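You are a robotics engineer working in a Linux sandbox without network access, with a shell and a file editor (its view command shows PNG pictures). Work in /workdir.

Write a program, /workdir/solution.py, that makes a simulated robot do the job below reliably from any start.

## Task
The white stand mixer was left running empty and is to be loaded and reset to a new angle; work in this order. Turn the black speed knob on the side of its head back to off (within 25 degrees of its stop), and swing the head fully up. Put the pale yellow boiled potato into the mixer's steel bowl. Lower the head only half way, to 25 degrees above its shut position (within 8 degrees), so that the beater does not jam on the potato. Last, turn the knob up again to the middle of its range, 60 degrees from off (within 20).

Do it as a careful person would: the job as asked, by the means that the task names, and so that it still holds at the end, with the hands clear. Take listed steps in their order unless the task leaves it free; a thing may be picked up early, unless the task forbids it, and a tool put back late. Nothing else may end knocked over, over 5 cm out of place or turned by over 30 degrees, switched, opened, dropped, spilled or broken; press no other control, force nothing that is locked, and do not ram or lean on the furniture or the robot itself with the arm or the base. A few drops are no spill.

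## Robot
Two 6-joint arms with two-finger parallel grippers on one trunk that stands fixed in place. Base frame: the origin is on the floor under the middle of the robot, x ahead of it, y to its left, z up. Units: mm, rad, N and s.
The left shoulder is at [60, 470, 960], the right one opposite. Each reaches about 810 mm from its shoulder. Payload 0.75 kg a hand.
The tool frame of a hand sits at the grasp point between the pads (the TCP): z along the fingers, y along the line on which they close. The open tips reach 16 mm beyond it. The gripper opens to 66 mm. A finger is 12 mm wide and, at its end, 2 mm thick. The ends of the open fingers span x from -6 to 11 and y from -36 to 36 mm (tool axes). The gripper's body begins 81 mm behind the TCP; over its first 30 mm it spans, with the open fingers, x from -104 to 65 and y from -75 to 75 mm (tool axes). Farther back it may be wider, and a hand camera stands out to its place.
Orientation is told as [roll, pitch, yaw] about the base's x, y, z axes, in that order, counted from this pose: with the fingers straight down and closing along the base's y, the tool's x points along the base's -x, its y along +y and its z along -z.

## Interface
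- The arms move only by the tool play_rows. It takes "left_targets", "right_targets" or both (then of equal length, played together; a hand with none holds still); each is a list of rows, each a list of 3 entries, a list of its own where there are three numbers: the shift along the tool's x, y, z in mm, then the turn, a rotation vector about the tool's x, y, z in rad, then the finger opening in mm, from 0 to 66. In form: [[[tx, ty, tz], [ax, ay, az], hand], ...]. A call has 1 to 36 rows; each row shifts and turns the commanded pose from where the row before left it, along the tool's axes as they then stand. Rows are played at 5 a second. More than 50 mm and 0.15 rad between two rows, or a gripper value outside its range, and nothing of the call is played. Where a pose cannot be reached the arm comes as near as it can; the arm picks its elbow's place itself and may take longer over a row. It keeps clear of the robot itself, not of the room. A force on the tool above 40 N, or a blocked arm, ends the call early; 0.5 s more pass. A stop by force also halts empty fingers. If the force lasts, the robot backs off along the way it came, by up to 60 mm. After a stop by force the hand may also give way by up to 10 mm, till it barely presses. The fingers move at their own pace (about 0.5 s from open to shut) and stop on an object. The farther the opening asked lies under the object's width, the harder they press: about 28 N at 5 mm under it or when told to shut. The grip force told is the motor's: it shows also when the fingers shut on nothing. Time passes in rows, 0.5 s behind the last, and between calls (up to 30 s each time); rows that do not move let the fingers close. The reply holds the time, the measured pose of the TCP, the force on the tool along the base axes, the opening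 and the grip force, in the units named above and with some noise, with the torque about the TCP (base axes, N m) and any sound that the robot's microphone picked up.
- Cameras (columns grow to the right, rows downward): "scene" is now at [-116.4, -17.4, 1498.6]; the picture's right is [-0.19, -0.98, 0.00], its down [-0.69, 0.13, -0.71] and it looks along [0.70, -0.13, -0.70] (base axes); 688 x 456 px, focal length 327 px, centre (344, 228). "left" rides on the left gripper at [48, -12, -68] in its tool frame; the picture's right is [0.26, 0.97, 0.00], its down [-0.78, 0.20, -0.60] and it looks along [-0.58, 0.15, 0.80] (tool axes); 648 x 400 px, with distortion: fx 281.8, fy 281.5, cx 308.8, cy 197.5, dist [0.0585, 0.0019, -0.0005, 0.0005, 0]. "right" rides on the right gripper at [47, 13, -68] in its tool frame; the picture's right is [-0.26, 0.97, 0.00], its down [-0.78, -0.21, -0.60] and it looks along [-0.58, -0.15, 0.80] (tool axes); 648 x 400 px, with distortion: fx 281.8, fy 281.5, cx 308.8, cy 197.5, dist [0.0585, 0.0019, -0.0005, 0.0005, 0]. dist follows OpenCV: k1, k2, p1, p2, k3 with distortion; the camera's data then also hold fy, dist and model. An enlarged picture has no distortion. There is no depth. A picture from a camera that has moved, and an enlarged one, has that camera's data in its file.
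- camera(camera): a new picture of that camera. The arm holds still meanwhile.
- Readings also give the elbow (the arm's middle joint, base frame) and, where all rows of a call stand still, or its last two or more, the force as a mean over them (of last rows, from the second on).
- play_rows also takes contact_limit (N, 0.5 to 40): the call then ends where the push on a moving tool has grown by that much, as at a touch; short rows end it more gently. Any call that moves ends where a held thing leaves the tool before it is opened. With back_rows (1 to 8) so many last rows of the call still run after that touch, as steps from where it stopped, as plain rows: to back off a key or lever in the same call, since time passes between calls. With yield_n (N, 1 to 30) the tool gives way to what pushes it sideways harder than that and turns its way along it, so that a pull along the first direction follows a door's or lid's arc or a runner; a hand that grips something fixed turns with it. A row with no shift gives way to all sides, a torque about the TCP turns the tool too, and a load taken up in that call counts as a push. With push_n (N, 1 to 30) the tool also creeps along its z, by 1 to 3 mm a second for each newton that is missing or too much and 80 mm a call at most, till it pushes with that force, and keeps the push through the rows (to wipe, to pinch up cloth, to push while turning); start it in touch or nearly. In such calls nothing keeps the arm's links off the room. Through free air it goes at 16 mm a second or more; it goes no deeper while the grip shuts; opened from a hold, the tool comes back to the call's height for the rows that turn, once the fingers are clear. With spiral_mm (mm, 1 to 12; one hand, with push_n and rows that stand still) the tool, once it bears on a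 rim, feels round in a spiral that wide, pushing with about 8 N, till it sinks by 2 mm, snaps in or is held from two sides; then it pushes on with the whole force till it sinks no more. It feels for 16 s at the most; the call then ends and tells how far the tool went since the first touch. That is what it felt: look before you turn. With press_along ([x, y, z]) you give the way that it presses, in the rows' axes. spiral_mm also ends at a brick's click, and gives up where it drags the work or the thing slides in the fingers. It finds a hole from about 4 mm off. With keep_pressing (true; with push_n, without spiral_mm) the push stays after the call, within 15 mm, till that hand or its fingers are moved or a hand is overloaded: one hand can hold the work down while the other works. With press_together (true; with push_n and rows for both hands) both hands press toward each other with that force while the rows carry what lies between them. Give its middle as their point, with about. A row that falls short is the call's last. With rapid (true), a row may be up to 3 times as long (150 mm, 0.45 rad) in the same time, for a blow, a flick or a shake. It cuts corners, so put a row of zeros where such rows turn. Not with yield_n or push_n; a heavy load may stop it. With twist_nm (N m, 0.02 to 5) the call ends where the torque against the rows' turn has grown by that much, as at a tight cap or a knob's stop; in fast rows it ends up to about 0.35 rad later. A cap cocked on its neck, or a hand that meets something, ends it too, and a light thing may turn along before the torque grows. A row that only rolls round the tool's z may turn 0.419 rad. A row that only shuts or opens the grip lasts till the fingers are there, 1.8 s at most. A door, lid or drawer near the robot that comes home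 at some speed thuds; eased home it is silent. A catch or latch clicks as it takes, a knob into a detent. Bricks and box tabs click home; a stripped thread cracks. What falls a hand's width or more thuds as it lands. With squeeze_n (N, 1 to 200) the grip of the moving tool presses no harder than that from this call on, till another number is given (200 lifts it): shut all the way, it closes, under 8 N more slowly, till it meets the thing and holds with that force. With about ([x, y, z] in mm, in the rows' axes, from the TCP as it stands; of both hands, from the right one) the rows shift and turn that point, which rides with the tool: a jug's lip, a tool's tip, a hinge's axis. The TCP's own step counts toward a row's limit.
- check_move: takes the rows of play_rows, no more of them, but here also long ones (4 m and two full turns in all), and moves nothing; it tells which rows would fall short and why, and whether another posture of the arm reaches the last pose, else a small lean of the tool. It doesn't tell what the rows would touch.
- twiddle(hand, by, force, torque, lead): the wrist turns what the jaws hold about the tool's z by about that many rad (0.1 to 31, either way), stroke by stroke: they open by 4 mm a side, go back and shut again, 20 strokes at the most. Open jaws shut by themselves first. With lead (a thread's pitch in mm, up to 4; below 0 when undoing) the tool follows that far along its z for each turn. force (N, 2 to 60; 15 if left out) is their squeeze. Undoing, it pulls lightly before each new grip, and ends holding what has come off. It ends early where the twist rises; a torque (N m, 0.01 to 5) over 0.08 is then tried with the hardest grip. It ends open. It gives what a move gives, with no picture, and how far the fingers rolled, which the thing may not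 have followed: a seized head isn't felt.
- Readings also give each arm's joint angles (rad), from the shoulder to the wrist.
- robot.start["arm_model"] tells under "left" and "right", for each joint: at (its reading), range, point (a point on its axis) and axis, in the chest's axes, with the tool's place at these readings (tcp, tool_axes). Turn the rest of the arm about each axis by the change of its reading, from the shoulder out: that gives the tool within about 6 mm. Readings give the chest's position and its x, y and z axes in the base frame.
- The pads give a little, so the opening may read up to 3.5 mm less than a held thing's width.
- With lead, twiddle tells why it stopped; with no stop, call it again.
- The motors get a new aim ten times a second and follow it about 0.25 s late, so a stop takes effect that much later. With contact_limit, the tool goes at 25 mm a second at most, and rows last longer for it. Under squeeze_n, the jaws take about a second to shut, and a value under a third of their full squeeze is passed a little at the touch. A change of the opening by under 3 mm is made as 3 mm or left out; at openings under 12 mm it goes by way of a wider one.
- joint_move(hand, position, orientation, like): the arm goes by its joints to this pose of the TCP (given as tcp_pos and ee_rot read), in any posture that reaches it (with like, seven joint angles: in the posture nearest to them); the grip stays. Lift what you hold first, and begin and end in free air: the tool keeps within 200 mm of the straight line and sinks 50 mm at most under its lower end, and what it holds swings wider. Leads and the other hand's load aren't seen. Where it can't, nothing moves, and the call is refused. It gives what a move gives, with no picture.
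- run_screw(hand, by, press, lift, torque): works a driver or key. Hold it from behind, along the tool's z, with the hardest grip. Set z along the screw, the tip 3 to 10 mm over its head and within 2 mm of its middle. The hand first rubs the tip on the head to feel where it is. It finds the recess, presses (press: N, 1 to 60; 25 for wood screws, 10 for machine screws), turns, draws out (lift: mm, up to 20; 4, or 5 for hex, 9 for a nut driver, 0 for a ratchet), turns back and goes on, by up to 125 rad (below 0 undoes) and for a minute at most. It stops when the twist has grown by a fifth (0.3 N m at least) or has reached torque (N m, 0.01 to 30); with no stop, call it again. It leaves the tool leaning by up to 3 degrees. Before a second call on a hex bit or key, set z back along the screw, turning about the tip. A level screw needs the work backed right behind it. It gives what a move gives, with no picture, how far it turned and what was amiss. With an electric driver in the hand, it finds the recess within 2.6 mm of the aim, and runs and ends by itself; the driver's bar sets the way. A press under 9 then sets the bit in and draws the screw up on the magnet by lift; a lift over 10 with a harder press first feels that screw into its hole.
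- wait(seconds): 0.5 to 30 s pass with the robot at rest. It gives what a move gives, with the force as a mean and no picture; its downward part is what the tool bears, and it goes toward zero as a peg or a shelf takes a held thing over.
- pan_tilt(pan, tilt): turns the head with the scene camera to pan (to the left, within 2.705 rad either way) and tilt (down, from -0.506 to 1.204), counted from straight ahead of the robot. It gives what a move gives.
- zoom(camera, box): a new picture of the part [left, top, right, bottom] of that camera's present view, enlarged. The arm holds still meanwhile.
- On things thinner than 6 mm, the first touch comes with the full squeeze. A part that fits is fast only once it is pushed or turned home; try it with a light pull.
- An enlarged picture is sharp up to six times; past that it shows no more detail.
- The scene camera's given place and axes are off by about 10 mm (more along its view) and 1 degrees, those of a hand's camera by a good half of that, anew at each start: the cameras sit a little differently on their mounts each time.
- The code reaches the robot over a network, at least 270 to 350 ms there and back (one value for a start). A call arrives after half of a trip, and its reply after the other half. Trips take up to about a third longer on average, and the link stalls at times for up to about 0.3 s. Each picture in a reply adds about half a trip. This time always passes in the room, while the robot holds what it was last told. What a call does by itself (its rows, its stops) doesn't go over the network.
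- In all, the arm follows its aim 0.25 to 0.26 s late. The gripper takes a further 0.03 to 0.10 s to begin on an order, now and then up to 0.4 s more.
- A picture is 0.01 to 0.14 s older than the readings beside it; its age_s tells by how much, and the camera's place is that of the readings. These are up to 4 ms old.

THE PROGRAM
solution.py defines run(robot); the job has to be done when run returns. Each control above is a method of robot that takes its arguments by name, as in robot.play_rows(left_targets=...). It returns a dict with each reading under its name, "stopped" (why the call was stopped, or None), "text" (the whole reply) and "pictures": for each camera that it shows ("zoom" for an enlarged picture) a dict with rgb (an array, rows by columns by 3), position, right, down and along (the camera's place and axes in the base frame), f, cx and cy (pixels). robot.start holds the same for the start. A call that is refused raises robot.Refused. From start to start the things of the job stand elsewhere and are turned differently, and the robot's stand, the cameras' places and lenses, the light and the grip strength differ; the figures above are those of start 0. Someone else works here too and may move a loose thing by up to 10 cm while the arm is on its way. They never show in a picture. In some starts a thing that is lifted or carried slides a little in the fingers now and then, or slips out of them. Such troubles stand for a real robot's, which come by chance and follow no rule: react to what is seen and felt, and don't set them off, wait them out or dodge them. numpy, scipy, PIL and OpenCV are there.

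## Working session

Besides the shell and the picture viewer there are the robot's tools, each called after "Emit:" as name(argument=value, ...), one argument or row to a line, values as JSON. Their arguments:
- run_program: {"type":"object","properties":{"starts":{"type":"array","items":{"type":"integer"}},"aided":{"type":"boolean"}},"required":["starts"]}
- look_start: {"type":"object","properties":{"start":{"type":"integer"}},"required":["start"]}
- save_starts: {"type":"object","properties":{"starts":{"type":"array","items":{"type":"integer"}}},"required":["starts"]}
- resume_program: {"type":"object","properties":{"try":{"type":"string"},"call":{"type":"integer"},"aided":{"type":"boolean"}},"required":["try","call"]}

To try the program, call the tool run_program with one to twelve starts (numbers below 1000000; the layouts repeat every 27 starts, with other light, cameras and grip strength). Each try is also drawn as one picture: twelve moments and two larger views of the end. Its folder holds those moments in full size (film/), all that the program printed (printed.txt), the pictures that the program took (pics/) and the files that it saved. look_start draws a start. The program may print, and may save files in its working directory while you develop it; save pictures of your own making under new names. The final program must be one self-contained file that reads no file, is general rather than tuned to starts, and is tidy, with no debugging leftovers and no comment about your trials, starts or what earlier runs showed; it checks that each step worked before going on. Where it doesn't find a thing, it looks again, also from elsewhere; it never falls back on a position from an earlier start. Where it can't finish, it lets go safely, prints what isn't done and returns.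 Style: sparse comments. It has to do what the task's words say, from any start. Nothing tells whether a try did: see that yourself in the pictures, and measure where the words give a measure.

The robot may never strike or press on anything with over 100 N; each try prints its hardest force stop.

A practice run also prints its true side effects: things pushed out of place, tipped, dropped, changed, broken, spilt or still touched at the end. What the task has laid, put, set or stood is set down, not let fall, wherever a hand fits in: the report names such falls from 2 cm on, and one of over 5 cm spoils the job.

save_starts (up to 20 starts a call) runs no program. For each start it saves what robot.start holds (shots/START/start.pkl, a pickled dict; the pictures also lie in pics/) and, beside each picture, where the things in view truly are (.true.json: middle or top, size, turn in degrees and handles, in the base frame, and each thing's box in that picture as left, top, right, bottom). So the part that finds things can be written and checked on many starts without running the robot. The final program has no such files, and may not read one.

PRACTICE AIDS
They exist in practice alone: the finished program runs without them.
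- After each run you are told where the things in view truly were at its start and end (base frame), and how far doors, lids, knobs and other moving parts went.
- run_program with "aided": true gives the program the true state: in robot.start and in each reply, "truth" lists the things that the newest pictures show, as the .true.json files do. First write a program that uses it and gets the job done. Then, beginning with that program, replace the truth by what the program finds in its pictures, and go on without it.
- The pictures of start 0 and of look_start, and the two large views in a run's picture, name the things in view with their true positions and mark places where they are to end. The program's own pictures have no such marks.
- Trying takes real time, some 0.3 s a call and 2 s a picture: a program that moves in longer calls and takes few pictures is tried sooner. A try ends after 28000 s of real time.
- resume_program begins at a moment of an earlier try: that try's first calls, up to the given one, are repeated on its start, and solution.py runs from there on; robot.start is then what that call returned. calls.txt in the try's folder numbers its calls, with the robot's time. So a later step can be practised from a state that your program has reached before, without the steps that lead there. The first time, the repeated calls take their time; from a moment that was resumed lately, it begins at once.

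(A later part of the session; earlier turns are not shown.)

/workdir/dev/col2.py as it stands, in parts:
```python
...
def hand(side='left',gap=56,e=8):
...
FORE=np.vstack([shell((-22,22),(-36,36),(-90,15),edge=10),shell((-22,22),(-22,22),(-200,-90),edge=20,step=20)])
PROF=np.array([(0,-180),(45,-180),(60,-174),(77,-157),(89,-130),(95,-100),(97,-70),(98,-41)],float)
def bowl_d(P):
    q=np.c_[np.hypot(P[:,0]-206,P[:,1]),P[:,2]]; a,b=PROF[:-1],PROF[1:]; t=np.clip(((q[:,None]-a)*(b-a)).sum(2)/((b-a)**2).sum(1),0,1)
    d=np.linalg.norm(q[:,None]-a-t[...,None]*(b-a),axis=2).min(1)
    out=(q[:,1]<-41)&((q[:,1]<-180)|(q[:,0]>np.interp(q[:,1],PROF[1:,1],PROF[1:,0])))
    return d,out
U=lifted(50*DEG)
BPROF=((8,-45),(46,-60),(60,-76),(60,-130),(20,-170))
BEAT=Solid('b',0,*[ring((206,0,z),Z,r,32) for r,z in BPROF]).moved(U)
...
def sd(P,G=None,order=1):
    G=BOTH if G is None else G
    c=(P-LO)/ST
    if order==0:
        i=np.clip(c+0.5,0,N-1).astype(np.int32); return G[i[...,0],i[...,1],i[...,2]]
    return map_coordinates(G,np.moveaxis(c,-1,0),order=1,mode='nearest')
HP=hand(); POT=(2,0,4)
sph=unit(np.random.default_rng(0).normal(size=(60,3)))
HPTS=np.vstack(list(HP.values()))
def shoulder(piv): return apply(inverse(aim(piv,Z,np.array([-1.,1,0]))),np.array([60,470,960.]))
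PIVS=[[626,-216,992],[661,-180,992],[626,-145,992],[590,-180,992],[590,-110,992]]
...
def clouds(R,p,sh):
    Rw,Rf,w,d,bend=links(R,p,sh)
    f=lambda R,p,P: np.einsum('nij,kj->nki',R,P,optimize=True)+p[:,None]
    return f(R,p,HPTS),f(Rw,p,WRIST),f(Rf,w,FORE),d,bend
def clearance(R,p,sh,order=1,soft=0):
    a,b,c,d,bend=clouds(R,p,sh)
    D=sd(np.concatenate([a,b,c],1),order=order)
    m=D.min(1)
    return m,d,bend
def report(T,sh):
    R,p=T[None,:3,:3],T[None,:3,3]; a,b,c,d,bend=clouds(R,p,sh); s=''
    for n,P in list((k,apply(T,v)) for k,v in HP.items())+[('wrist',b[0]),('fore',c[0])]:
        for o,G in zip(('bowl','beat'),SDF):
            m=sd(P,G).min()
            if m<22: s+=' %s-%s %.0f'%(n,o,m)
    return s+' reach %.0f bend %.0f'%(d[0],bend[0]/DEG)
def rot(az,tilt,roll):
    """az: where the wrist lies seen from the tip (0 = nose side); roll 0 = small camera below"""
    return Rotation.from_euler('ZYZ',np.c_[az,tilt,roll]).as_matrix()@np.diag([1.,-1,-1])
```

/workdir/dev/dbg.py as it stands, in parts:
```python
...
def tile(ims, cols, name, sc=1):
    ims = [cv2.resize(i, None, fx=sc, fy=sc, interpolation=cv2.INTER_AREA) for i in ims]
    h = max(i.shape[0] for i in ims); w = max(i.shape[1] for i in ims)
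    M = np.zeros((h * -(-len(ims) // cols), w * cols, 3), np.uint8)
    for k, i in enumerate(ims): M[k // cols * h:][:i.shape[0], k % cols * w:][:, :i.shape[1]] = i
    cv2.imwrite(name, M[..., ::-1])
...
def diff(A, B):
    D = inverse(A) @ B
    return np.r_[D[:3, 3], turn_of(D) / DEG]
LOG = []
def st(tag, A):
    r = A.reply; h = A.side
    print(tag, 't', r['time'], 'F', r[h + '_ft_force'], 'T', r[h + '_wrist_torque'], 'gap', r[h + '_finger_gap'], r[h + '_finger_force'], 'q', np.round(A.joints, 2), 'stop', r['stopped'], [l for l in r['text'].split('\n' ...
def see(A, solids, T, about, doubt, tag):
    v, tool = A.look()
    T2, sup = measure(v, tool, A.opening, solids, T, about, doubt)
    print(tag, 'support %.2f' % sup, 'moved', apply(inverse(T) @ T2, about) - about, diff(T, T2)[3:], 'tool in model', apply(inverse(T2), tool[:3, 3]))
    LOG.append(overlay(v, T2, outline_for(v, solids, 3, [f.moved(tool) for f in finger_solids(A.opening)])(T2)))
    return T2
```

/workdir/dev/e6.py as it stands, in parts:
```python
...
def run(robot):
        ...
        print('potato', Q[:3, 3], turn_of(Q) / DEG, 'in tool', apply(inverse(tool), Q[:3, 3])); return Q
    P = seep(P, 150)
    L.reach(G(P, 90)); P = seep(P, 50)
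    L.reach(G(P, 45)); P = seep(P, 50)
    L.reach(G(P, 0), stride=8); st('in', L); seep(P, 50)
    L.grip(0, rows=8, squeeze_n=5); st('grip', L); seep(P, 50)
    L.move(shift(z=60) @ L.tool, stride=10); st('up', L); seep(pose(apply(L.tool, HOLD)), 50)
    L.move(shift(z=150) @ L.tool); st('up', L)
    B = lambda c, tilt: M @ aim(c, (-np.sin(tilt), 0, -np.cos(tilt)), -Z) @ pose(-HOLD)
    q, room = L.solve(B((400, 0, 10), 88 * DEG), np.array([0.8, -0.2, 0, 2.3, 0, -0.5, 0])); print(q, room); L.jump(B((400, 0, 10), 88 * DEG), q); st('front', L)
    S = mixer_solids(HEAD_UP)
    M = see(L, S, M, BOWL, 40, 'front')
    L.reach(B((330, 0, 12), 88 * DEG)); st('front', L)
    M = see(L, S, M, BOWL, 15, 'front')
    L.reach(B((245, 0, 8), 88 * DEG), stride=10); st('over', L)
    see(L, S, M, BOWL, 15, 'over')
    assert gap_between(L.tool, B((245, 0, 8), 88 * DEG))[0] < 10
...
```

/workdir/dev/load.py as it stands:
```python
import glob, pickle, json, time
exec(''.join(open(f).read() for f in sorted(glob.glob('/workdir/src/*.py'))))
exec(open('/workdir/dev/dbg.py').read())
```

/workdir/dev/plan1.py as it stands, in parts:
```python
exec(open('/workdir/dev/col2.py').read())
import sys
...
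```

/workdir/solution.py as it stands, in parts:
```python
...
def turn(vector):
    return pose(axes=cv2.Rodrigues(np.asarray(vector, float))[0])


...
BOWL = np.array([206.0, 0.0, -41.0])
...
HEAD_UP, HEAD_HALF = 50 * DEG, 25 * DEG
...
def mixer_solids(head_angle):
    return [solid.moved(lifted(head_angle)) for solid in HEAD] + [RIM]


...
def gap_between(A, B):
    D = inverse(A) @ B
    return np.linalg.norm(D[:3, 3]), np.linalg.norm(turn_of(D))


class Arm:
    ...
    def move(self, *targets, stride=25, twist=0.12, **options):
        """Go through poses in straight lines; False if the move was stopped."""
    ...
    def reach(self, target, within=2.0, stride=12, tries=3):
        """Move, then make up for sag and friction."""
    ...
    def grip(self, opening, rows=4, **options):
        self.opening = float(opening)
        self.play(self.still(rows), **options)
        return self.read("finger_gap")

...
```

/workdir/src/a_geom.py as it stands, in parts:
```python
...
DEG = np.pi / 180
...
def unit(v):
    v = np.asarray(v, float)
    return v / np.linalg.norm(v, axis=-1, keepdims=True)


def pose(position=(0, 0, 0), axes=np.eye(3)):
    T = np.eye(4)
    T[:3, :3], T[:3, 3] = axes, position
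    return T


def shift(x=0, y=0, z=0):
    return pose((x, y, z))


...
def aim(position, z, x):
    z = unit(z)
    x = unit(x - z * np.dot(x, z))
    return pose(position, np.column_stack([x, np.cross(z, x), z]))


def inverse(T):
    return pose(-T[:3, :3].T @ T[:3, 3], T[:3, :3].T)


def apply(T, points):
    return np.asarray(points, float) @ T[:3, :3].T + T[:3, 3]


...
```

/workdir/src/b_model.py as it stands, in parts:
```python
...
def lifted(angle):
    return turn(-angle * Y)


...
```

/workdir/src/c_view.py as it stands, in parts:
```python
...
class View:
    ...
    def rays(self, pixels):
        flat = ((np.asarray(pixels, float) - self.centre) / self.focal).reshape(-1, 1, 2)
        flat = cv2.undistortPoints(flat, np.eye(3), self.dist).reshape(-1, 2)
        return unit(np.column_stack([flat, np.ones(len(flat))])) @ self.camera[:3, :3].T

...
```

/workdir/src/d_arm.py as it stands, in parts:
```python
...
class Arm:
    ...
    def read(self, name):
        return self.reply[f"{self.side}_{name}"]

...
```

```bash
cd /workdir; cat > dev/q1.py <<'EOF'
exec(open('/workdir/dev/col2.py').read())
sh=shoulder(PIVS[0])
for c in ((230,-55,-20),(240,-50,-40),(230,-45,-50),(230,-55,10),(230,-120,10),(250,-200,10)):
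  for az,t,r in ((-35,45,0),(-40,55,0),(-40,55,40),(-40,55,-40)):
    R=rot(az*DEG,t*DEG,r*DEG)[0]; print(c,az,t,r,report(pose(np.array(c)-R@POT,R),sh))
print(rot(0,0.7,0))
EOF
python3 dev/q1.py
```

```text
(230, -55, -20) -35 45 0  d405-beat 3 fing-bowl 18 fing-beat 16 reach 563 bend 53
(230, -55, -20) -40 55 0  fing-bowl 18 reach 549 bend 50
(230, -55, -20) -40 55 40  rail-beat 17 fing-bowl 4 fing-beat 15 reach 550 bend 50
(230, -55, -20) -40 55 -40  fing-bowl 5 reach 548 bend 49
(240, -50, -40) -35 45 0  d405-beat -5 fing-bowl 5 reach 548 bend 48
(240, -50, -40) -40 55 0  d405-beat 20 fing-bowl 1 reach 535 bend 46
(240, -50, -40) -40 55 40  fing-bowl -1 reach 535 bend 47
(240, -50, -40) -40 55 -40  fing-bowl -1 reach 534 bend 46
(230, -45, -50) -35 45 0  d405-beat -15 fing-bowl 1 reach 555 bend 48
(230, -45, -50) -40 55 0  d405-beat 11 fing-bowl 0 reach 542 bend 46
(230, -45, -50) -40 55 40  rail-beat 16 fing-bowl -1 reach 542 bend 46
(230, -45, -50) -40 55 -40  d405-beat 21 fing-bowl 1 reach 541 bend 46
(230, -55, 10) -35 45 0  fing-beat 5 reach 572 bend 57
(230, -55, 10) -40 55 0  fing-beat 15 reach 557 bend 53
(230, -55, 10) -40 55 40  rail-beat 16 fing-beat 0 reach 558 bend 53
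(230, -55, 10) -40 55 -40  fing-beat 14 reach 556 bend 52
(230, -120, 10) -35 45 0  reach 582 bend 63
(230, -120, 10) -40 55 0  reach 570 bend 60
(230, -120, 10) -40 55 40  reach 571 bend 60
(230, -120, 10) -40 55 -40  reach 569 bend 59
(250, -200, 10) -35 45 0  reach 585 bend 69
(250, -200, 10) -40 55 0  reach 577 bend 68
(250, -200, 10) -40 55 40  reach 578 bend 68
(250, -200, 10) -40 55 -40  reach 576 bend 67
[[[ 0.76  0.   -0.64]
  [ 0.   -1.    0.  ]
  [-0.64  0.   -0.76]]]
```

```bash
cd /workdir; python3 - <<'EOF'
s=open('dev/e6.py').read()
s=s[:s.index("    B = lambda c, tilt")]+'''    B = lambda c, az, tilt: M @ pose(c) @ turn(az * DEG * Z) @ turn(tilt * DEG * Y) @ pose(axes=np.diag([1., -1, -1])) @ pose(-HOLD)
    L.move(B((260, -190, 20), -40, 55)); st('front', L)
    S = mixer_solids(HEAD_UP)
    M = see(L, S, M, BOWL, 40, 'front')
    L.reach(B((235, -130, 5), -40, 55)); st('front', L)
    M = see(L, S, M, BOWL, 15, 'front')
    L.reach(B((230, -55, 0), -40, 55), stride=10); st('over', L)
    M = see(L, S, M, BOWL, 15, 'over')
    L.reach(B((228, -52, -25), -40, 55), stride=10); st('over', L)
    see(L, S, M, BOWL, 15, 'over')
    assert gap_between(L.tool, B((228, -52, -25), -40, 55))[0] < 10
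    print([t for t in L.reply['truth'] if 'potato' in t['name']])
    L.grip(66); st('rel', L)
    L.move(B((230, -55, 0), -40, 55), B((235, -130, 5), -40, 55), B((260, -190, 20), -40, 55))
    LOG.append(robot.zoom(camera='scene', box=[215, 100, 425, 320])['pictures']['zoom']['rgb'])
    tile(LOG, 3, 'log.png', 0.8)
'''
open('dev/e6.py','w').write(s)
EOF
cat src/*.py dev/dbg.py dev/e6.py > solution.py
```

```text
(no output)
```

Emit:
resume_program(
  try="005_start2",
  call=43,
  aided=true,
)

```text
start 2: the program ran to its end; ended at 132 s after 35 calls; force stops 0; side effects: boiled1 was dropped, not set down; boiled potato was let fall 14 cm into its place; picture: runs/012_start2/film.png
truly, at the start (base frame, mm): stand mixer speed dial middle [539.0, -232.0, 1048.0], turned to 60.0 degrees (shut 0.0, open 120.0); stand mixer head middle [538.0, -128.0, 1046.0], turned to -0.0 degrees (shut 0.0, open 50.0); boiled potato middle [580.0, 141.0, 781.0], turned -20.0 degrees; mixer bowl middle [468.0, -84.0, 876.0], turned -135.0 degrees
truly, at the end (base frame, mm): stand mixer speed dial middle [581.0, -274.0, 1066.0], turned to 0.0 degrees (shut 0.0, open 120.0); stand mixer head middle [598.0, -187.0, 1122.0], turned to 50.0 degrees (shut 0.0, open 50.0); boiled potato middle [479.0, -72.0, 828.0], turned -7.0 degrees; mixer bowl middle [468.0, -82.0, 876.0], turned -135.0 degrees; stand mixer beater middle [479.0, -66.0, 1084.0], turned to 10210.7 degrees (shut 0.0, open 180.0); green lime middle [714.0, 78.0, 786.0], turned 135.0 degrees; stand mixer middle [531.0, -119.0, 872.0], turned -136.0 degrees; fried kibbeh middle [901.0, 154.0, 786.0], turned 135.0 degrees; table glass middle [827.0, 332.0, 807.0], turned 135.0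 degrees; lunch plate middle [926.0, 130.0, 770.0], turned -127.0 degrees; chicken croquette middle [948.0, 110.0, 804.0], turned 163.0 degrees
truly, parts that move: stand mixer speed dial turns from 0 (shut) to 120 (open) degrees: 60 at the start, 0 to 60 on the way, 0 at the end; stand mixer head turns from 0 (shut) to 50 (open) degrees: -0 at the start, -0 to 50 on the way, 50 at the end; stand mixer beater turns from 0 (shut) to 180 (open) degrees: 10210.7 at the start, 10210.7 to 10210.7 on the way, 10210.7 at the end
[609.3  141.5  782.01]
[ 0.54  0.36  0.    1.78  0.    0.3  -0.  ] 0.30217861951046115
potato [580.69 149.34 771.08] [  0.     0.   -11.23] in tool [ 29.16 -10.29 145.13]
potato [581.76 153.79 774.64] [  -0.     -0.   -171.36] in tool [ 1.71  3.73 92.1 ]
potato [585.01 152.02 774.24] [ 0.    0.   -3.81] in tool [-0.58  0.01 52.06]
in t 94.6 F [-11.7, 6.0, 5.6] T [0.18, 0.16, -0.05] gap 66.0 0.0 q [0.55 0.8  0.   1.48 0.   0.17 0.  ] stop None []
potato [587.67 153.31 775.72] [  0.     0.   120.57] in tool [1.63 2.3  5.35]
grip t 98.7 F [-7.5, 3.8, 6.0] T [0.1, 0.2, -0.01] gap 53.2 6.6 q [0.54 0.8  0.   1.48 0.   0.17 0.  ] stop None []
potato [609.88 131.52 775.32] [  0.     0.   -48.01] in tool [-20.75  -5.99  24.47]
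up t 101.8 F [3.4, -2.5, -10.2] T [-0.13, -0.34, -0.01] gap 52.0 3.2 q [ 0.54  0.72  0.    1.47 -0.    0.3   0.01] stop None []
potato [584.13 157.59 808.12] [  0.     0.   145.26] in tool [0.04 2.2  4.92]
up t 105.1 F [-1.1, 0.5, -11.1] T [-0.11, -0.35, -0.02] gap 52.0 3.3 q [ 0.54  0.5   0.    1.33 -0.    0.67  0.01] stop None []
front t 108.2 F [-28.1, 10.2, -6.8] T [-0.05, -0.18, 0.31] gap 52.0 3.0 q [ 0.38  0.67  0.    0.91  0.92  1.16 -1.33] stop None []
front support 0.68 moved [ 6.99 -2.22 11.88] [ 2.42 -0.85  0.24] tool in model [ 259.82 -183.85   50.02]
front t 114.4 F [3.9, -0.6, 3.5] T [0.2, 0.09, -0.19] gap 52.0 2.9 q [ 0.49  0.72  0.    0.93  0.93  1.08 -1.26] stop None []
front support 0.65 moved [-1.79  1.55 -2.89] [ 1.25 -1.02  0.02] tool in model [ 240.6  -131.77   11.72]
over t 121.4 F [-1.0, -0.1, -9.7] T [-0.11, -0.2, 0.27] gap 52.0 3.1 q [ 0.62  0.69  0.    1.    0.92  0.96 -1.19] stop None []
over support 0.80 moved [-3.66 -4.32 -4.48] [-0.64  0.37 -1.78] tool in model [237.13 -52.37  10.55]
over t 125.8 F [-21.0, 15.5, -1.3] T [0.11, -0.02, -0.11] gap 52.0 3.1 q [ 0.62  0.75  0.    0.99  0.96  0.95 -1.27] stop None []
over support 0.71 moved [-3.68 -0.71  0.26] [-0.12  0.09 -0.03] tool in model [233.48 -51.82 -19.34]
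[{'name': 'boiled potato', 'centre': [501.0, -19.0, 969.0], 'size': [50.0, 57.0, 43.0], 'yaw': -70.0, 'tilt': 15, 'foot_top_z': [939.0, 998.0]}]
rel t 128.5 F [-16.2, 10.3, 0.3] T [0.13, 0.02, -0.13] gap 66.0 0.0 q [ 0.62  0.75  0.    0.99  0.96  0.95 -1.26] stop None ['heard: thud']
```

```bash
cd /workdir; python3 - <<'EOF'
s=open('dev/col2.py').read()
s=s.replace("PROF=np.array([(0,-180),(45,-180),(60,-174)","PROF=np.array([(0,-185),(42,-185),(60,-175)")
s=s.replace("def shoulder(piv): return apply(inverse(aim(piv,Z,np.array([-1.,1,0]))),np.array([60,470,960.]))","def shoulder(piv,s=1): return apply(inverse(aim(piv,Z,np.array([-1.,1,0]))),np.array([60,470*s,960.]))")
s=s.replace("POT=(2,0,4)","POT=(3,0,6)")
open('dev/col2.py','w').write(s)
EOF
rm tmp/sdf.npy; python3 dev/q1.py >/dev/null; cat > dev/opt3.py <<'EOF'
exec(open('/workdir/dev/col2.py').read())
import sys
rng=np.random.default_rng(0); side=int(sys.argv[1]); sh=shoulder(PIVS[int(sys.argv[2])],side)
if side<0: HP=hand('right'); HPTS=np.vstack(list(HP.values()))
def best(depth,roll,az0):
    mu=np.r_[206-30*np.cos(az0),-30*np.sin(az0),az0,0.8,roll]; sg=np.r_[20,20,.25,.2,.2]
    for it in range(18):
        x=mu+sg*rng.normal(size=(70,5)); R=rot(x[:,2],x[:,3],x[:,4]); c=np.c_[x[:,:2],np.full(70,depth)]; p=c-R@POT
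        m,d,b=clearance(R,p,sh,0); db,out=bowl_d(c); db=np.where(out,-db,db)
        ins=np.hypot(c[:,0]-206,c[:,1])
        f=m-np.maximum(d-598,0)-np.maximum(26-db,0)-np.maximum(18-b/DEG,0)-np.maximum(ins-70,0); k=np.argsort(-f)[:10]
        mu=x[k].mean(0); sg=0.5*sg+0.6*x[k].std(0)
    return f[k[0]],x[k[0]],pose(p[k[0]],R[k[0]])
for depth in (-146,-130,-110,-90,-70,-50):
    r=sorted([best(depth,roll*DEG,a*DEG) for roll in (-100,-60,0,60,100,180) for a in ((-60,-25,25) if side>0 else (60,95,130))],key=lambda t:-t[0]); seen=[]
    for f,x,T in r:
        if f<4 or any(np.abs(x[2:]-y[2:]).max()<0.5 for y in seen): continue
        seen.append(x)
        if len(seen)<5: print(depth,'%.1f'%f,x[:2].round(),(x[2:]/DEG).round(),report(T,sh),flush=True)
EOF
export OMP_NUM_THREADS=1; (python3 dev/opt3.py 1 0 > tmp/p0.txt &  python3 dev/opt3.py -1 0 > tmp/p1.txt; wait); cat tmp/p0.txt; echo; cat tmp/p1.txt
```

```text
-146 11.9 [164.  15.] [-12.  42.  24.]  rail-bowl 12 d405-beat 12 cam-bowl 21 fing-bowl 12 wrist-bowl 16 wrist-beat 13 reach 595 bend 41
-146 11.4 [162.  -1.] [ -4.  43. -22.]  rail-bowl 10 d405-beat 11 fing-bowl 13 wrist-bowl 14 wrist-beat 15 reach 592 bend 39
-130 13.5 [157.  -5.] [ -5.  47. -45.]  rail-bowl 13 d405-beat 15 fing-bowl 14 wrist-bowl 17 wrist-beat 15 reach 586 bend 33
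-130 13.5 [160.  18.] [-9. 47. 45.]  rail-bowl 13 d405-beat 13 cam-bowl 17 fing-bowl 14 wrist-bowl 15 wrist-beat 17 reach 584 bend 32
-130 4.2 [171.  32.] [-24.  45. 399.]  rail-bowl 12 d405-beat 4 arm-beat 16 cam-bowl 13 fing-bowl 14 wrist-bowl 13 wrist-beat 4 fore-beat 16 reach 590 bend 40
-110 15.4 [153.  -7.] [ -6.  53. -60.]  rail-bowl 15 rail-beat 18 motor-bowl 21 d405-beat 21 cam-bowl 21 fing-bowl 15 wrist-bowl 16 wrist-beat 16 reach 575 bend 24
-110 15.1 [157.  19.] [-9. 53. 59.]  rail-bowl 15 rail-beat 19 motor-bowl 21 cam-bowl 17 fing-bowl 15 wrist-bowl 17 wrist-beat 18 reach 574 bend 23
-90 8.0 [145. -19.] [19. 58. 54.]  rail-bowl 16 rail-beat 8 motor-beat 15 d405-beat 8 arm-beat 14 fing-bowl 9 wrist-bowl 11 wrist-beat 7 fore-bowl 20 fore-beat 19 reach 589 bend 36
-90 6.7 [155.  39.] [-28.  59.  55.]  rail-beat 9 motor-beat 20 d405-beat 8 arm-beat 18 cam-bowl 21 fing-bowl 8 wrist-bowl 10 wrist-beat 7 fore-bowl 21 fore-beat 22 reach 581 bend 30
-50 4.2 [213. -10.] [-22.  47. 208.]  rail-bowl 17 rail-beat 4 motor-beat 16 cam-beat 5 fing-bowl 5 fing-beat 6 wrist-beat 16 reach 544 bend 34

-146 13.3 [243. -18.] [143.  38. -28.]  rail-bowl 13 d405-beat 15 arm-beat 21 cam-bowl 19 fing-bowl 13 wrist-bowl 13 wrist-beat 21 fore-bowl 16 fore-beat 16 reach 531 bend 54
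-146 12.9 [237. -32.] [136.  38.  12.]  rail-bowl 12 d405-beat 14 arm-beat 20 fing-bowl 14 wrist-bowl 15 wrist-beat 17 fore-bowl 16 fore-beat 14 reach 531 bend 49
-146 12.0 [204. -48.] [89. 41. -5.]  rail-bowl 11 d405-beat 14 fing-bowl 13 wrist-beat 13 reach 497 bend 19
-146 9.2 [173. -30.] [44. 41. 14.]  rail-bowl 11 d405-beat 11 arm-beat 21 fing-bowl 14 wrist-bowl 9 wrist-beat 11 fore-bowl 10 fore-beat 8 reach 523 bend 45
-130 14.7 [250. -15.] [149.  41. -52.]  rail-bowl 14 d405-beat 16 cam-bowl 19 fing-bowl 15 wrist-bowl 16 wrist-beat 21 fore-beat 16 reach 537 bend 59
-130 14.2 [232. -41.] [131.  43.  49.]  rail-bowl 15 d405-beat 15 fing-bowl 14 wrist-bowl 15 fore-bowl 20 fore-beat 18 reach 524 bend 45
-130 12.7 [237. -36.] [120.  42. -49.]  rail-bowl 15 d405-beat 16 cam-bowl 20 fing-bowl 14 wrist-bowl 14 wrist-beat 14 fore-bowl 22 fore-beat 12 reach 504 bend 34
-130 11.6 [175. -41.] [ 48.  45. -50.]  rail-bowl 13 d405-beat 19 fing-bowl 12 wrist-bowl 12 wrist-beat 13 fore-bowl 15 fore-beat 13 reach 516 bend 42
-110 15.7 [254. -18.] [149.  46. -59.]  rail-bowl 17 rail-beat 15 motor-beat 20 d405-beat 17 cam-bowl 20 fing-bowl 15 wrist-bowl 18 wrist-beat 20 fore-beat 17 reach 536 bend 61
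-110 15.4 [228. -47.] [124.  47.  63.]  rail-bowl 15 rail-beat 16 d405-beat 18 fing-bowl 15 wrist-bowl 19 wrist-beat 21 fore-beat 20 reach 509 bend 38
-110 15.3 [240. -39.] [118.  47. -59.]  rail-bowl 16 rail-beat 15 motor-beat 20 d405-beat 18 cam-bowl 18 fing-bowl 15 wrist-bowl 17 wrist-beat 17 fore-beat 19 reach 494 bend 31
-110 13.9 [184. -49.] [ 58.  50. -63.]  rail-bowl 16 rail-beat 17 d405-bowl 22 fing-bowl 14 wrist-bowl 14 wrist-beat 15 fore-beat 20 reach 500 bend 32
-90 10.5 [234.  18.] [158.  39. 164.]  rail-bowl 11 motor-bowl 15 d405-bowl 17 arm-bowl 17 cam-beat 15 fing-bowl 12 wrist-beat 12 fore-beat 12 reach 533 bend 70
-90 9.7 [173. -55.] [ 63.  58. -47.]  rail-bowl 10 rail-beat 10 motor-beat 16 d405-beat 11 arm-beat 16 fing-bowl 10 wrist-bowl 10 reach 483 bend 26
-90 9.6 [257.  -6.] [139.  45. 123.]  rail-bowl 11 rail-beat 11 motor-bowl 15 motor-beat 16 d405-bowl 10 arm-bowl 11 fing-bowl 14 wrist-beat 10 fore-beat 16 reach 500 bend 50
-90 7.5 [248. -38.] [132.  57. -48.]  rail-bowl 14 rail-beat 8 motor-beat 20 d405-beat 8 arm-beat 18 fing-bowl 15 wrist-bowl 8 reach 504 bend 45
-70 8.2 [193. -10.] [114.  41. 164.]  rail-bowl 9 rail-beat 14 cam-beat 10 fing-bowl 9 wrist-beat 8 reach 486 bend 38
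-70 5.0 [186.   3.] [ 59.  45. 170.]  rail-bowl 6 rail-beat 17 motor-bowl 17 cam-beat 6 fing-bowl 7 wrist-beat 9 reach 465 bend 34
-50 7.1 [200.  17.] [116.  54. 178.]  rail-bowl 19 cam-beat 9 fing-bowl 6 reach 434 bend 33
-50 5.8 [189.  10.] [ 66.  51. 164.]  rail-bowl 17 rail-beat 14 cam-beat 7 fing-bowl 5 fing-beat 17 reach 438 bend 26
```

```bash
cd /workdir; python3 - <<'EOF'
from PIL import Image
a=Image.open('runs/007_start2/pics/062_zoom.png').crop((250,180,450,380)).resize((800,800),Image.LANCZOS)
b=Image.open('runs/007_start2/pics/075_zoom.png').crop((200,200,400,400)).resize((800,800),Image.LANCZOS)
M=Image.new('RGB',(1600,800)); M.paste(a,(0,0)); M.paste(b,(800,0)); M.point(lambda v:255*(v/255)**0.7).save('tmp/m.png')
EOF
cat dev/t3.py | head -40
```

```text
exec(open('/workdir/dev/load.py').read())
P,C=pickle.load(open('tmp/ba2.pkl','rb'))
def onz(v,uv,z):
    r=v.rays(uv); return v.eye+r*((z-v.eye[2])/r[:,2])[:,None]
v=View(C[3])
print(onz(v,[(322,383),(352,381),(121,265),(125,240),(565,130),(552,105),(455,174),(516,116)],-192))
print(onz(v,[(318,420),(358,418),(108,290),(580,150)],-232))
U=pickle.load(open('tmp/up.pkl','rb'))
v=View(*U[3]); print(onz(v,[(303,191),(369,209),(370,183),(327,167)],-8))
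v=View(*U[0]); r=v.rays([(350,213),(370,203),(408,199),(424,217),(424,262),(385,307),(368,310),(322,272),(320,245)]); X0=v.eye+r*((0-v.eye[1])/r[:,1])[:,None]; print(apply(lifted(-50*DEG),X0))
```

View /workdir/tmp/m.png

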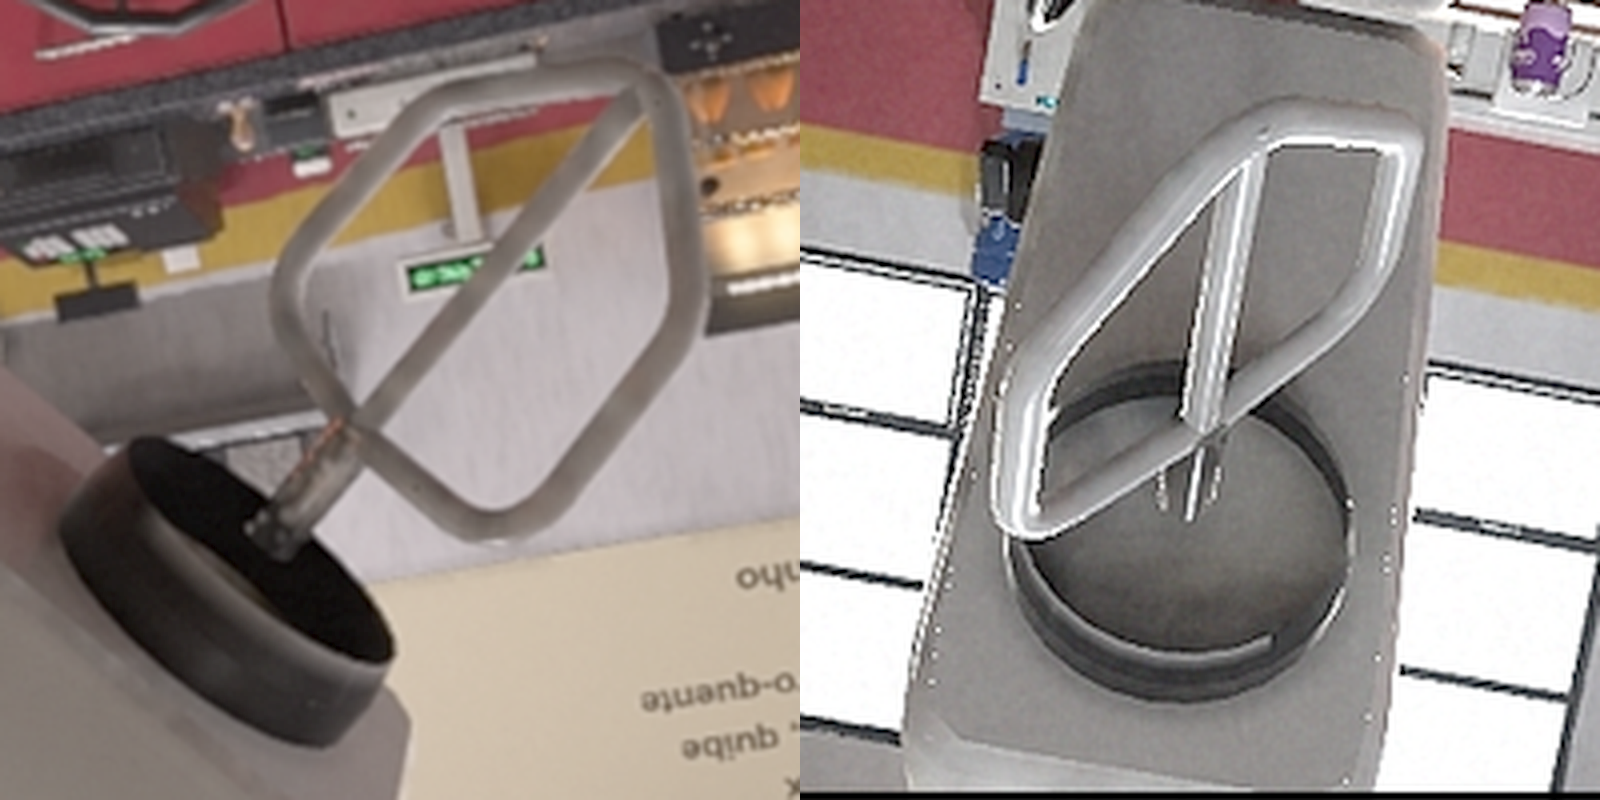

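View /workdir/runs/012_start2/log.png

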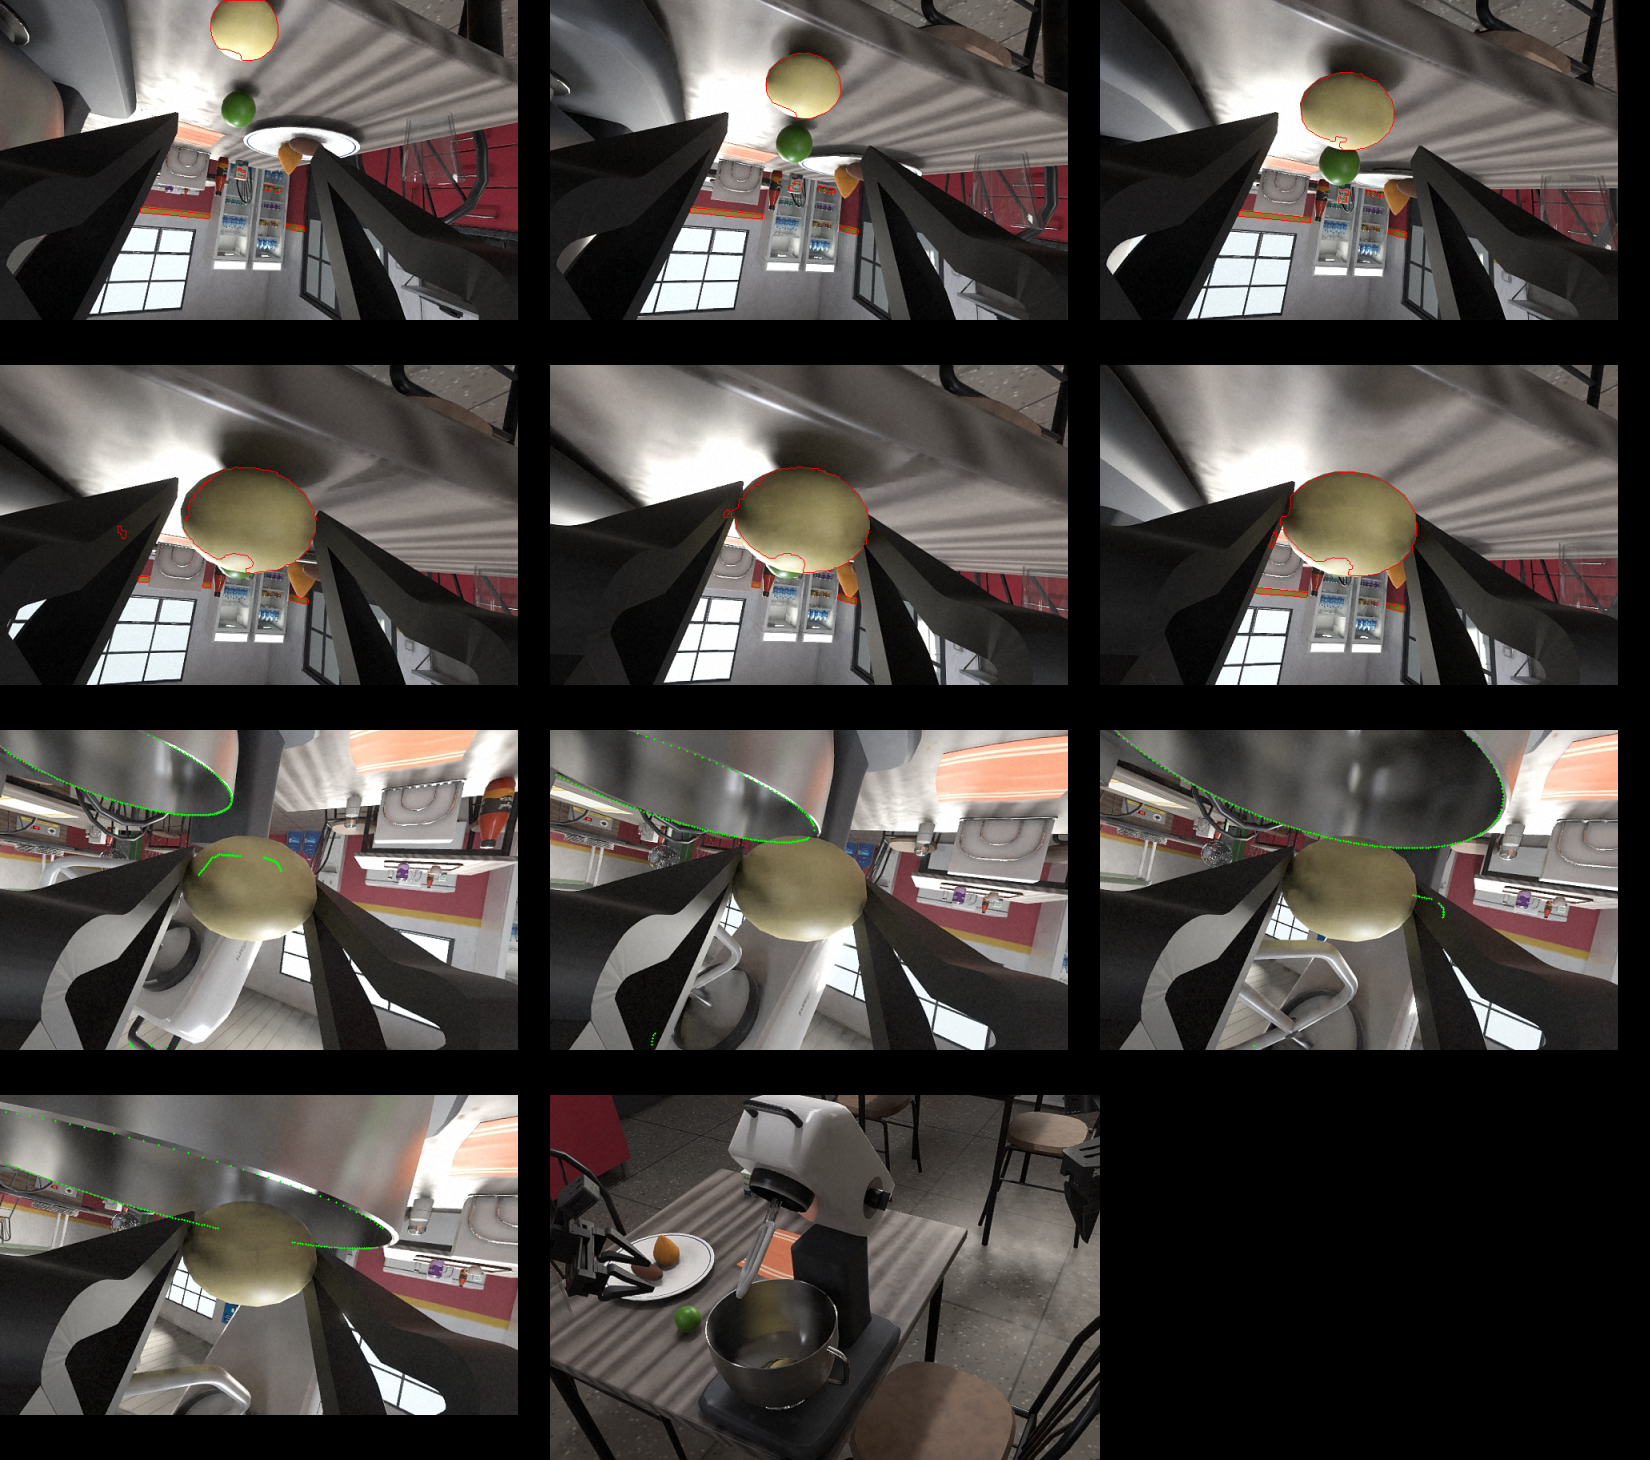

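```bash
cd /workdir; cat > dev/t6.py <<'EOF'
exec(open('/workdir/dev/load.py').read())
U=pickle.load(open('tmp/up.pkl','rb')); print(len(U))
pts={0:np.array([(355,430),(420,485),(470,520),(500,525),(535,495),(600,420),(670,335),(688,290),(688,220),(675,130),(645,82),(600,77),(520,90),(450,108),(415,130),(350,200),(295,265),(287,300),(305,365)])/4+(250,180),
     4:np.array([(410,425),(330,475),(245,520),(220,515),(220,460),(235,375),(270,325),(350,230),(430,145),(470,120),(540,120),(600,128),(603,170),(585,255),(555,305),(480,370)])/4+(200,200)}
def back(k,phi):
    v=View(*U[k]); B=lifted(50*DEG)@shift(206)@turn(phi*Z); e=apply(inverse(B),v.eye); r=v.rays(pts[k]-0.4)@B[:3,:3]
    return (e+r*(-e[1]/r[:,1])[:,None])[:,[0,2]]
for phi in (130.7,49.3,40.7,139.3):
    print(phi); 
    for k in pts: print(back(k,phi*DEG).round().T)
EOF
python3 dev/t6.py
```

```text
6
130.7
[[  -0.  -35.  -62.  -74.  -78.  -78.  -76.  -69.  -49.  -21.   -1.   12.   30.   44.   48.   50.   51.   46.   28.]
 [ -63.  -58.  -55.  -57.  -69.  -97. -126. -138. -151. -165. -168. -162. -149. -137. -129. -109.  -91.  -83.  -72.]]
[[  -4.   20.   55.   68.   68.   61.   47.   22.    3.   -6.  -21.  -33.  -36.  -37.  -34.  -20.]
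 [ -66.   -8.   69.   84.   49.   -7.  -48. -113. -159. -174. -188. -198. -190. -168. -149. -110.]]
49.3
[[   0.   29.   48.   56.   58.   58.   57.   53.   39.   19.    1.  -12.  -32.  -50.  -56.  -59.  -60.  -53.  -30.]
 [ -63.  -67.  -71.  -76.  -86. -107. -129. -139. -150. -163. -168. -163. -150. -136. -126. -101.  -79.  -71.  -64.]]
[[  -4.   18.   40.   47.   47.   43.   36.   19.    3.   -6.  -23.  -41.  -45.  -47.  -42.  -23.]
 [ -57.  -52.  -51.  -59.  -84. -115. -127. -148. -163. -166. -157. -145. -129.  -98.  -81.  -68.]]
40.7
[[   0.   26.   43.   50.   51.   51.   51.   47.   35.   16.    1.  -11.  -28.  -42.  -47.  -49.  -50.  -45.  -26.]
 [ -63.  -66.  -69.  -74.  -84. -106. -129. -139. -150. -164. -168. -163. -150. -136. -126. -102.  -80.  -73.  -65.]]
[[  -5.   20.   45.   51.   51.   48.   40.   22.    3.   -7.  -28.  -49.  -55.  -58.  -51.  -27.]
 [ -56.  -59.  -66.  -76. -100. -128. -138. -153. -164. -164. -150. -133. -115.  -81.  -66.  -59.]]
139.3
[[  -0.  -29.  -51.  -61.  -64.  -64.  -63.  -57.  -41.  -18.   -1.   11.   26.   38.   42.   44.   45.   40.   24.]
 [ -63.  -59.  -58.  -60.  -72.  -98. -126. -138. -151. -165. -168. -162. -149. -137. -128. -108.  -89.  -82.  -71.]]
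[[  -5.   24.   69.   85.   85.   76.   58.   26.    4.   -6.  -24.  -37.  -40.  -42.  -38.  -23.]
 [ -68.    1.  100.  124.   86.   22.  -28. -105. -158. -175. -193. -205. -198. -177. -158. -116.]]
```

```bash
cd /workdir; python3 - <<'EOF'
s=open('dev/col2.py').read()
s=s.replace("BPROF=((8,-45),(46,-60),(60,-76),(60,-130),(20,-170))","BPROF=((8,-57),(46,-65),(54.5,-77),(54.5,-127),(49,-141),(18,-166),(5,-171))")
open('dev/col2.py','w').write(s)
EOF
rm tmp/sdf.npy; python3 dev/q1.py >/dev/null; cat > dev/neb.py <<'EOF'
exec(open('/workdir/dev/col2.py').read())
SC=np.r_[1,1,1,1/130,1/150,1/90]
class Band:
    def __init__(s,sh,bend=15,reach=597,grid=None,tau=2.0): s.sh,s.bend,s.reach,s.grid,s.tau=sh,bend,reach,grid,tau
    def dist(s,x):
        R=rot(x[:,3],x[:,4],x[:,5]); c=x[:,:3]; p=c-R@POT
        a,b,f,d,bend=clouds(R,p,s.sh)
        return np.c_[sd(np.concatenate([a,b,f],1),s.grid),sd(c,s.grid)-22],d,bend
    def value(s,x):
        D,d,bend=s.dist(x); m=D.min(1,keepdims=True)
        soft=m[:,0]-s.tau*np.log((np.exp(-(D-m)/s.tau)).sum(1))
        soft=-4*np.logaddexp(-soft/4,-20/4)
        return soft-0.15*np.maximum(d-s.reach+3,0)**2-0.15*np.maximum(s.bend+2-bend/DEG,0)**2
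    def respace(s,P,n):
        l=np.r_[0,np.cumsum(np.linalg.norm(np.diff(P/SC,axis=0),axis=1))]; t=np.linspace(0,l[-1],n)
        return np.stack([np.interp(t,l,c) for c in P.T],1)
    def relax(s,P,iters=150,n=44,smooth=0.25):
        P=s.respace(P,n); vel=np.zeros_like(P)
        for it in range(iters):
            Xs=(P[:,None]+np.vstack([np.zeros(6),np.eye(6)*0.5])*SC).reshape(-1,6); v=s.value(Xs).reshape(n,7); g=(v[:,1:]-v[:,:1])/0.5
            u=P/SC; t=unit(np.gradient(u,axis=0)); g[1:]-=t[1:]*(g[1:]*t[1:]).sum(1,keepdims=True); g[0,2]=0; g[-1]=0
            g/=np.maximum(np.linalg.norm(g,axis=1,keepdims=True),1)
            lap=np.zeros_like(u); lap[1:-1]=u[2:]+u[:-2]-2*u[1:-1]
            vel=0.7*vel+(0.9 if it<iters*0.7 else 0.35)*(g+smooth*lap*0.5)
            P=s.respace((u+vel)*SC,n)
        return P
    def worst(s,P):
        D,d,b=s.dist(s.respace(P,150)); return D.min(),d.max(),b.min()/DEG
    def show(s,P,step=3):
        for x in P[::step]:
            R=rot(*x[3:])[0]; print(x[:3].round(),(x[3:]/DEG).round(),report(pose(x[:3]-R@POT,R),s.sh))
def W(rows): return np.array(rows,float)*[1,1,1,DEG,DEG,DEG]
EOF
cat > dev/neb1.py <<'EOF'
exec(open('/workdir/dev/neb.py').read())
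import sys
sh=shoulder(PIVS[0]); k=int(sys.argv[1])
m=np.array([1,-1,1,-1,1,-1])
A=W([(164,15,-146,-12,42,24),(160,18,-130,-9,47,45),(157,19,-110,-9,53,59),(162,16,-78,-6,61,53),(171,17,-53,-6,71,50),(175,20,-22,-7,84,40),(177,28,5,-7,88,26),(180,70,22,0,88,25),(190,130,25,0,85,25)])
B=W([(164,15,-146,-12,42,24),(160,18,-130,-9,47,45),(157,25,-110,-15,53,59),(158,35,-80,-28,60,55),(171,30,-53,-35,68,45),(185,15,-22,-40,75,25),(195,-10,0,-40,78,10),(215,-70,10,-40,75,0),(230,-130,15,-40,70,0)])
C=W([(162,-1,-146,-4,43,-22),(157,-5,-130,-5,47,-45),(153,-7,-110,-6,53,-60),(155,0,-80,-15,60,-55),(165,5,-53,-25,68,-45),(180,0,-22,-30,75,-25),(195,-20,0,-35,78,-10),(215,-70,10,-40,75,0),(230,-130,15,-40,70,0)])
D=W([(164,15,-146,-12,42,24),(160,18,-130,-9,47,45),(157,19,-110,0,53,59),(155,0,-80,15,60,55),(165,-5,-53,25,68,45),(180,0,-22,30,75,25),(195,20,0,35,78,10),(215,70,10,40,75,0),(230,130,15,40,70,0)])
for name,P in [[('A',A),('B',B),('Bm',B*m)],[('Am',A*m),('C',C),('D',D)]][k]:
    for bend in (0,18):
        b=Band(sh,bend=bend-2 if bend==0 else bend); Q=b.relax(P); print(name,bend,np.round(b.worst(Q),1),flush=True); np.save(f'/workdir/tmp/neb_{name}_{bend}.npy',Q)
EOF
export OMP_NUM_THREADS=1; time (python3 dev/neb1.py 0 > tmp/p0.txt &  python3 dev/neb1.py 1 > tmp/p1.txt; wait); cat tmp/p0.txt tmp/p1.txt
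```

```text
A 0 [  1.8 593.4   0.6]
A 18 [  2.4 593.4  19. ]
B 0 [ -1.2 593.4  31.1]
B 18 [ -1.2 593.4  31.1]
Bm 0 [ -1.2 622.1  36.8]
Bm 18 [ -1.2 622.1  36.8]
Am 0 [  3.5 592.7   8.6]
Am 18 [  3.2 592.7  19. ]
C 0 [  0.3 593.1  15.3]
C 18 [ -0.9 593.1  19.7]
D 0 [ -0.9 622.1  26.6]
D 18 [ -0.9 622.1  26.6]
real	0m26.085s
user	0m48.441s
sys	0m2.612s
```

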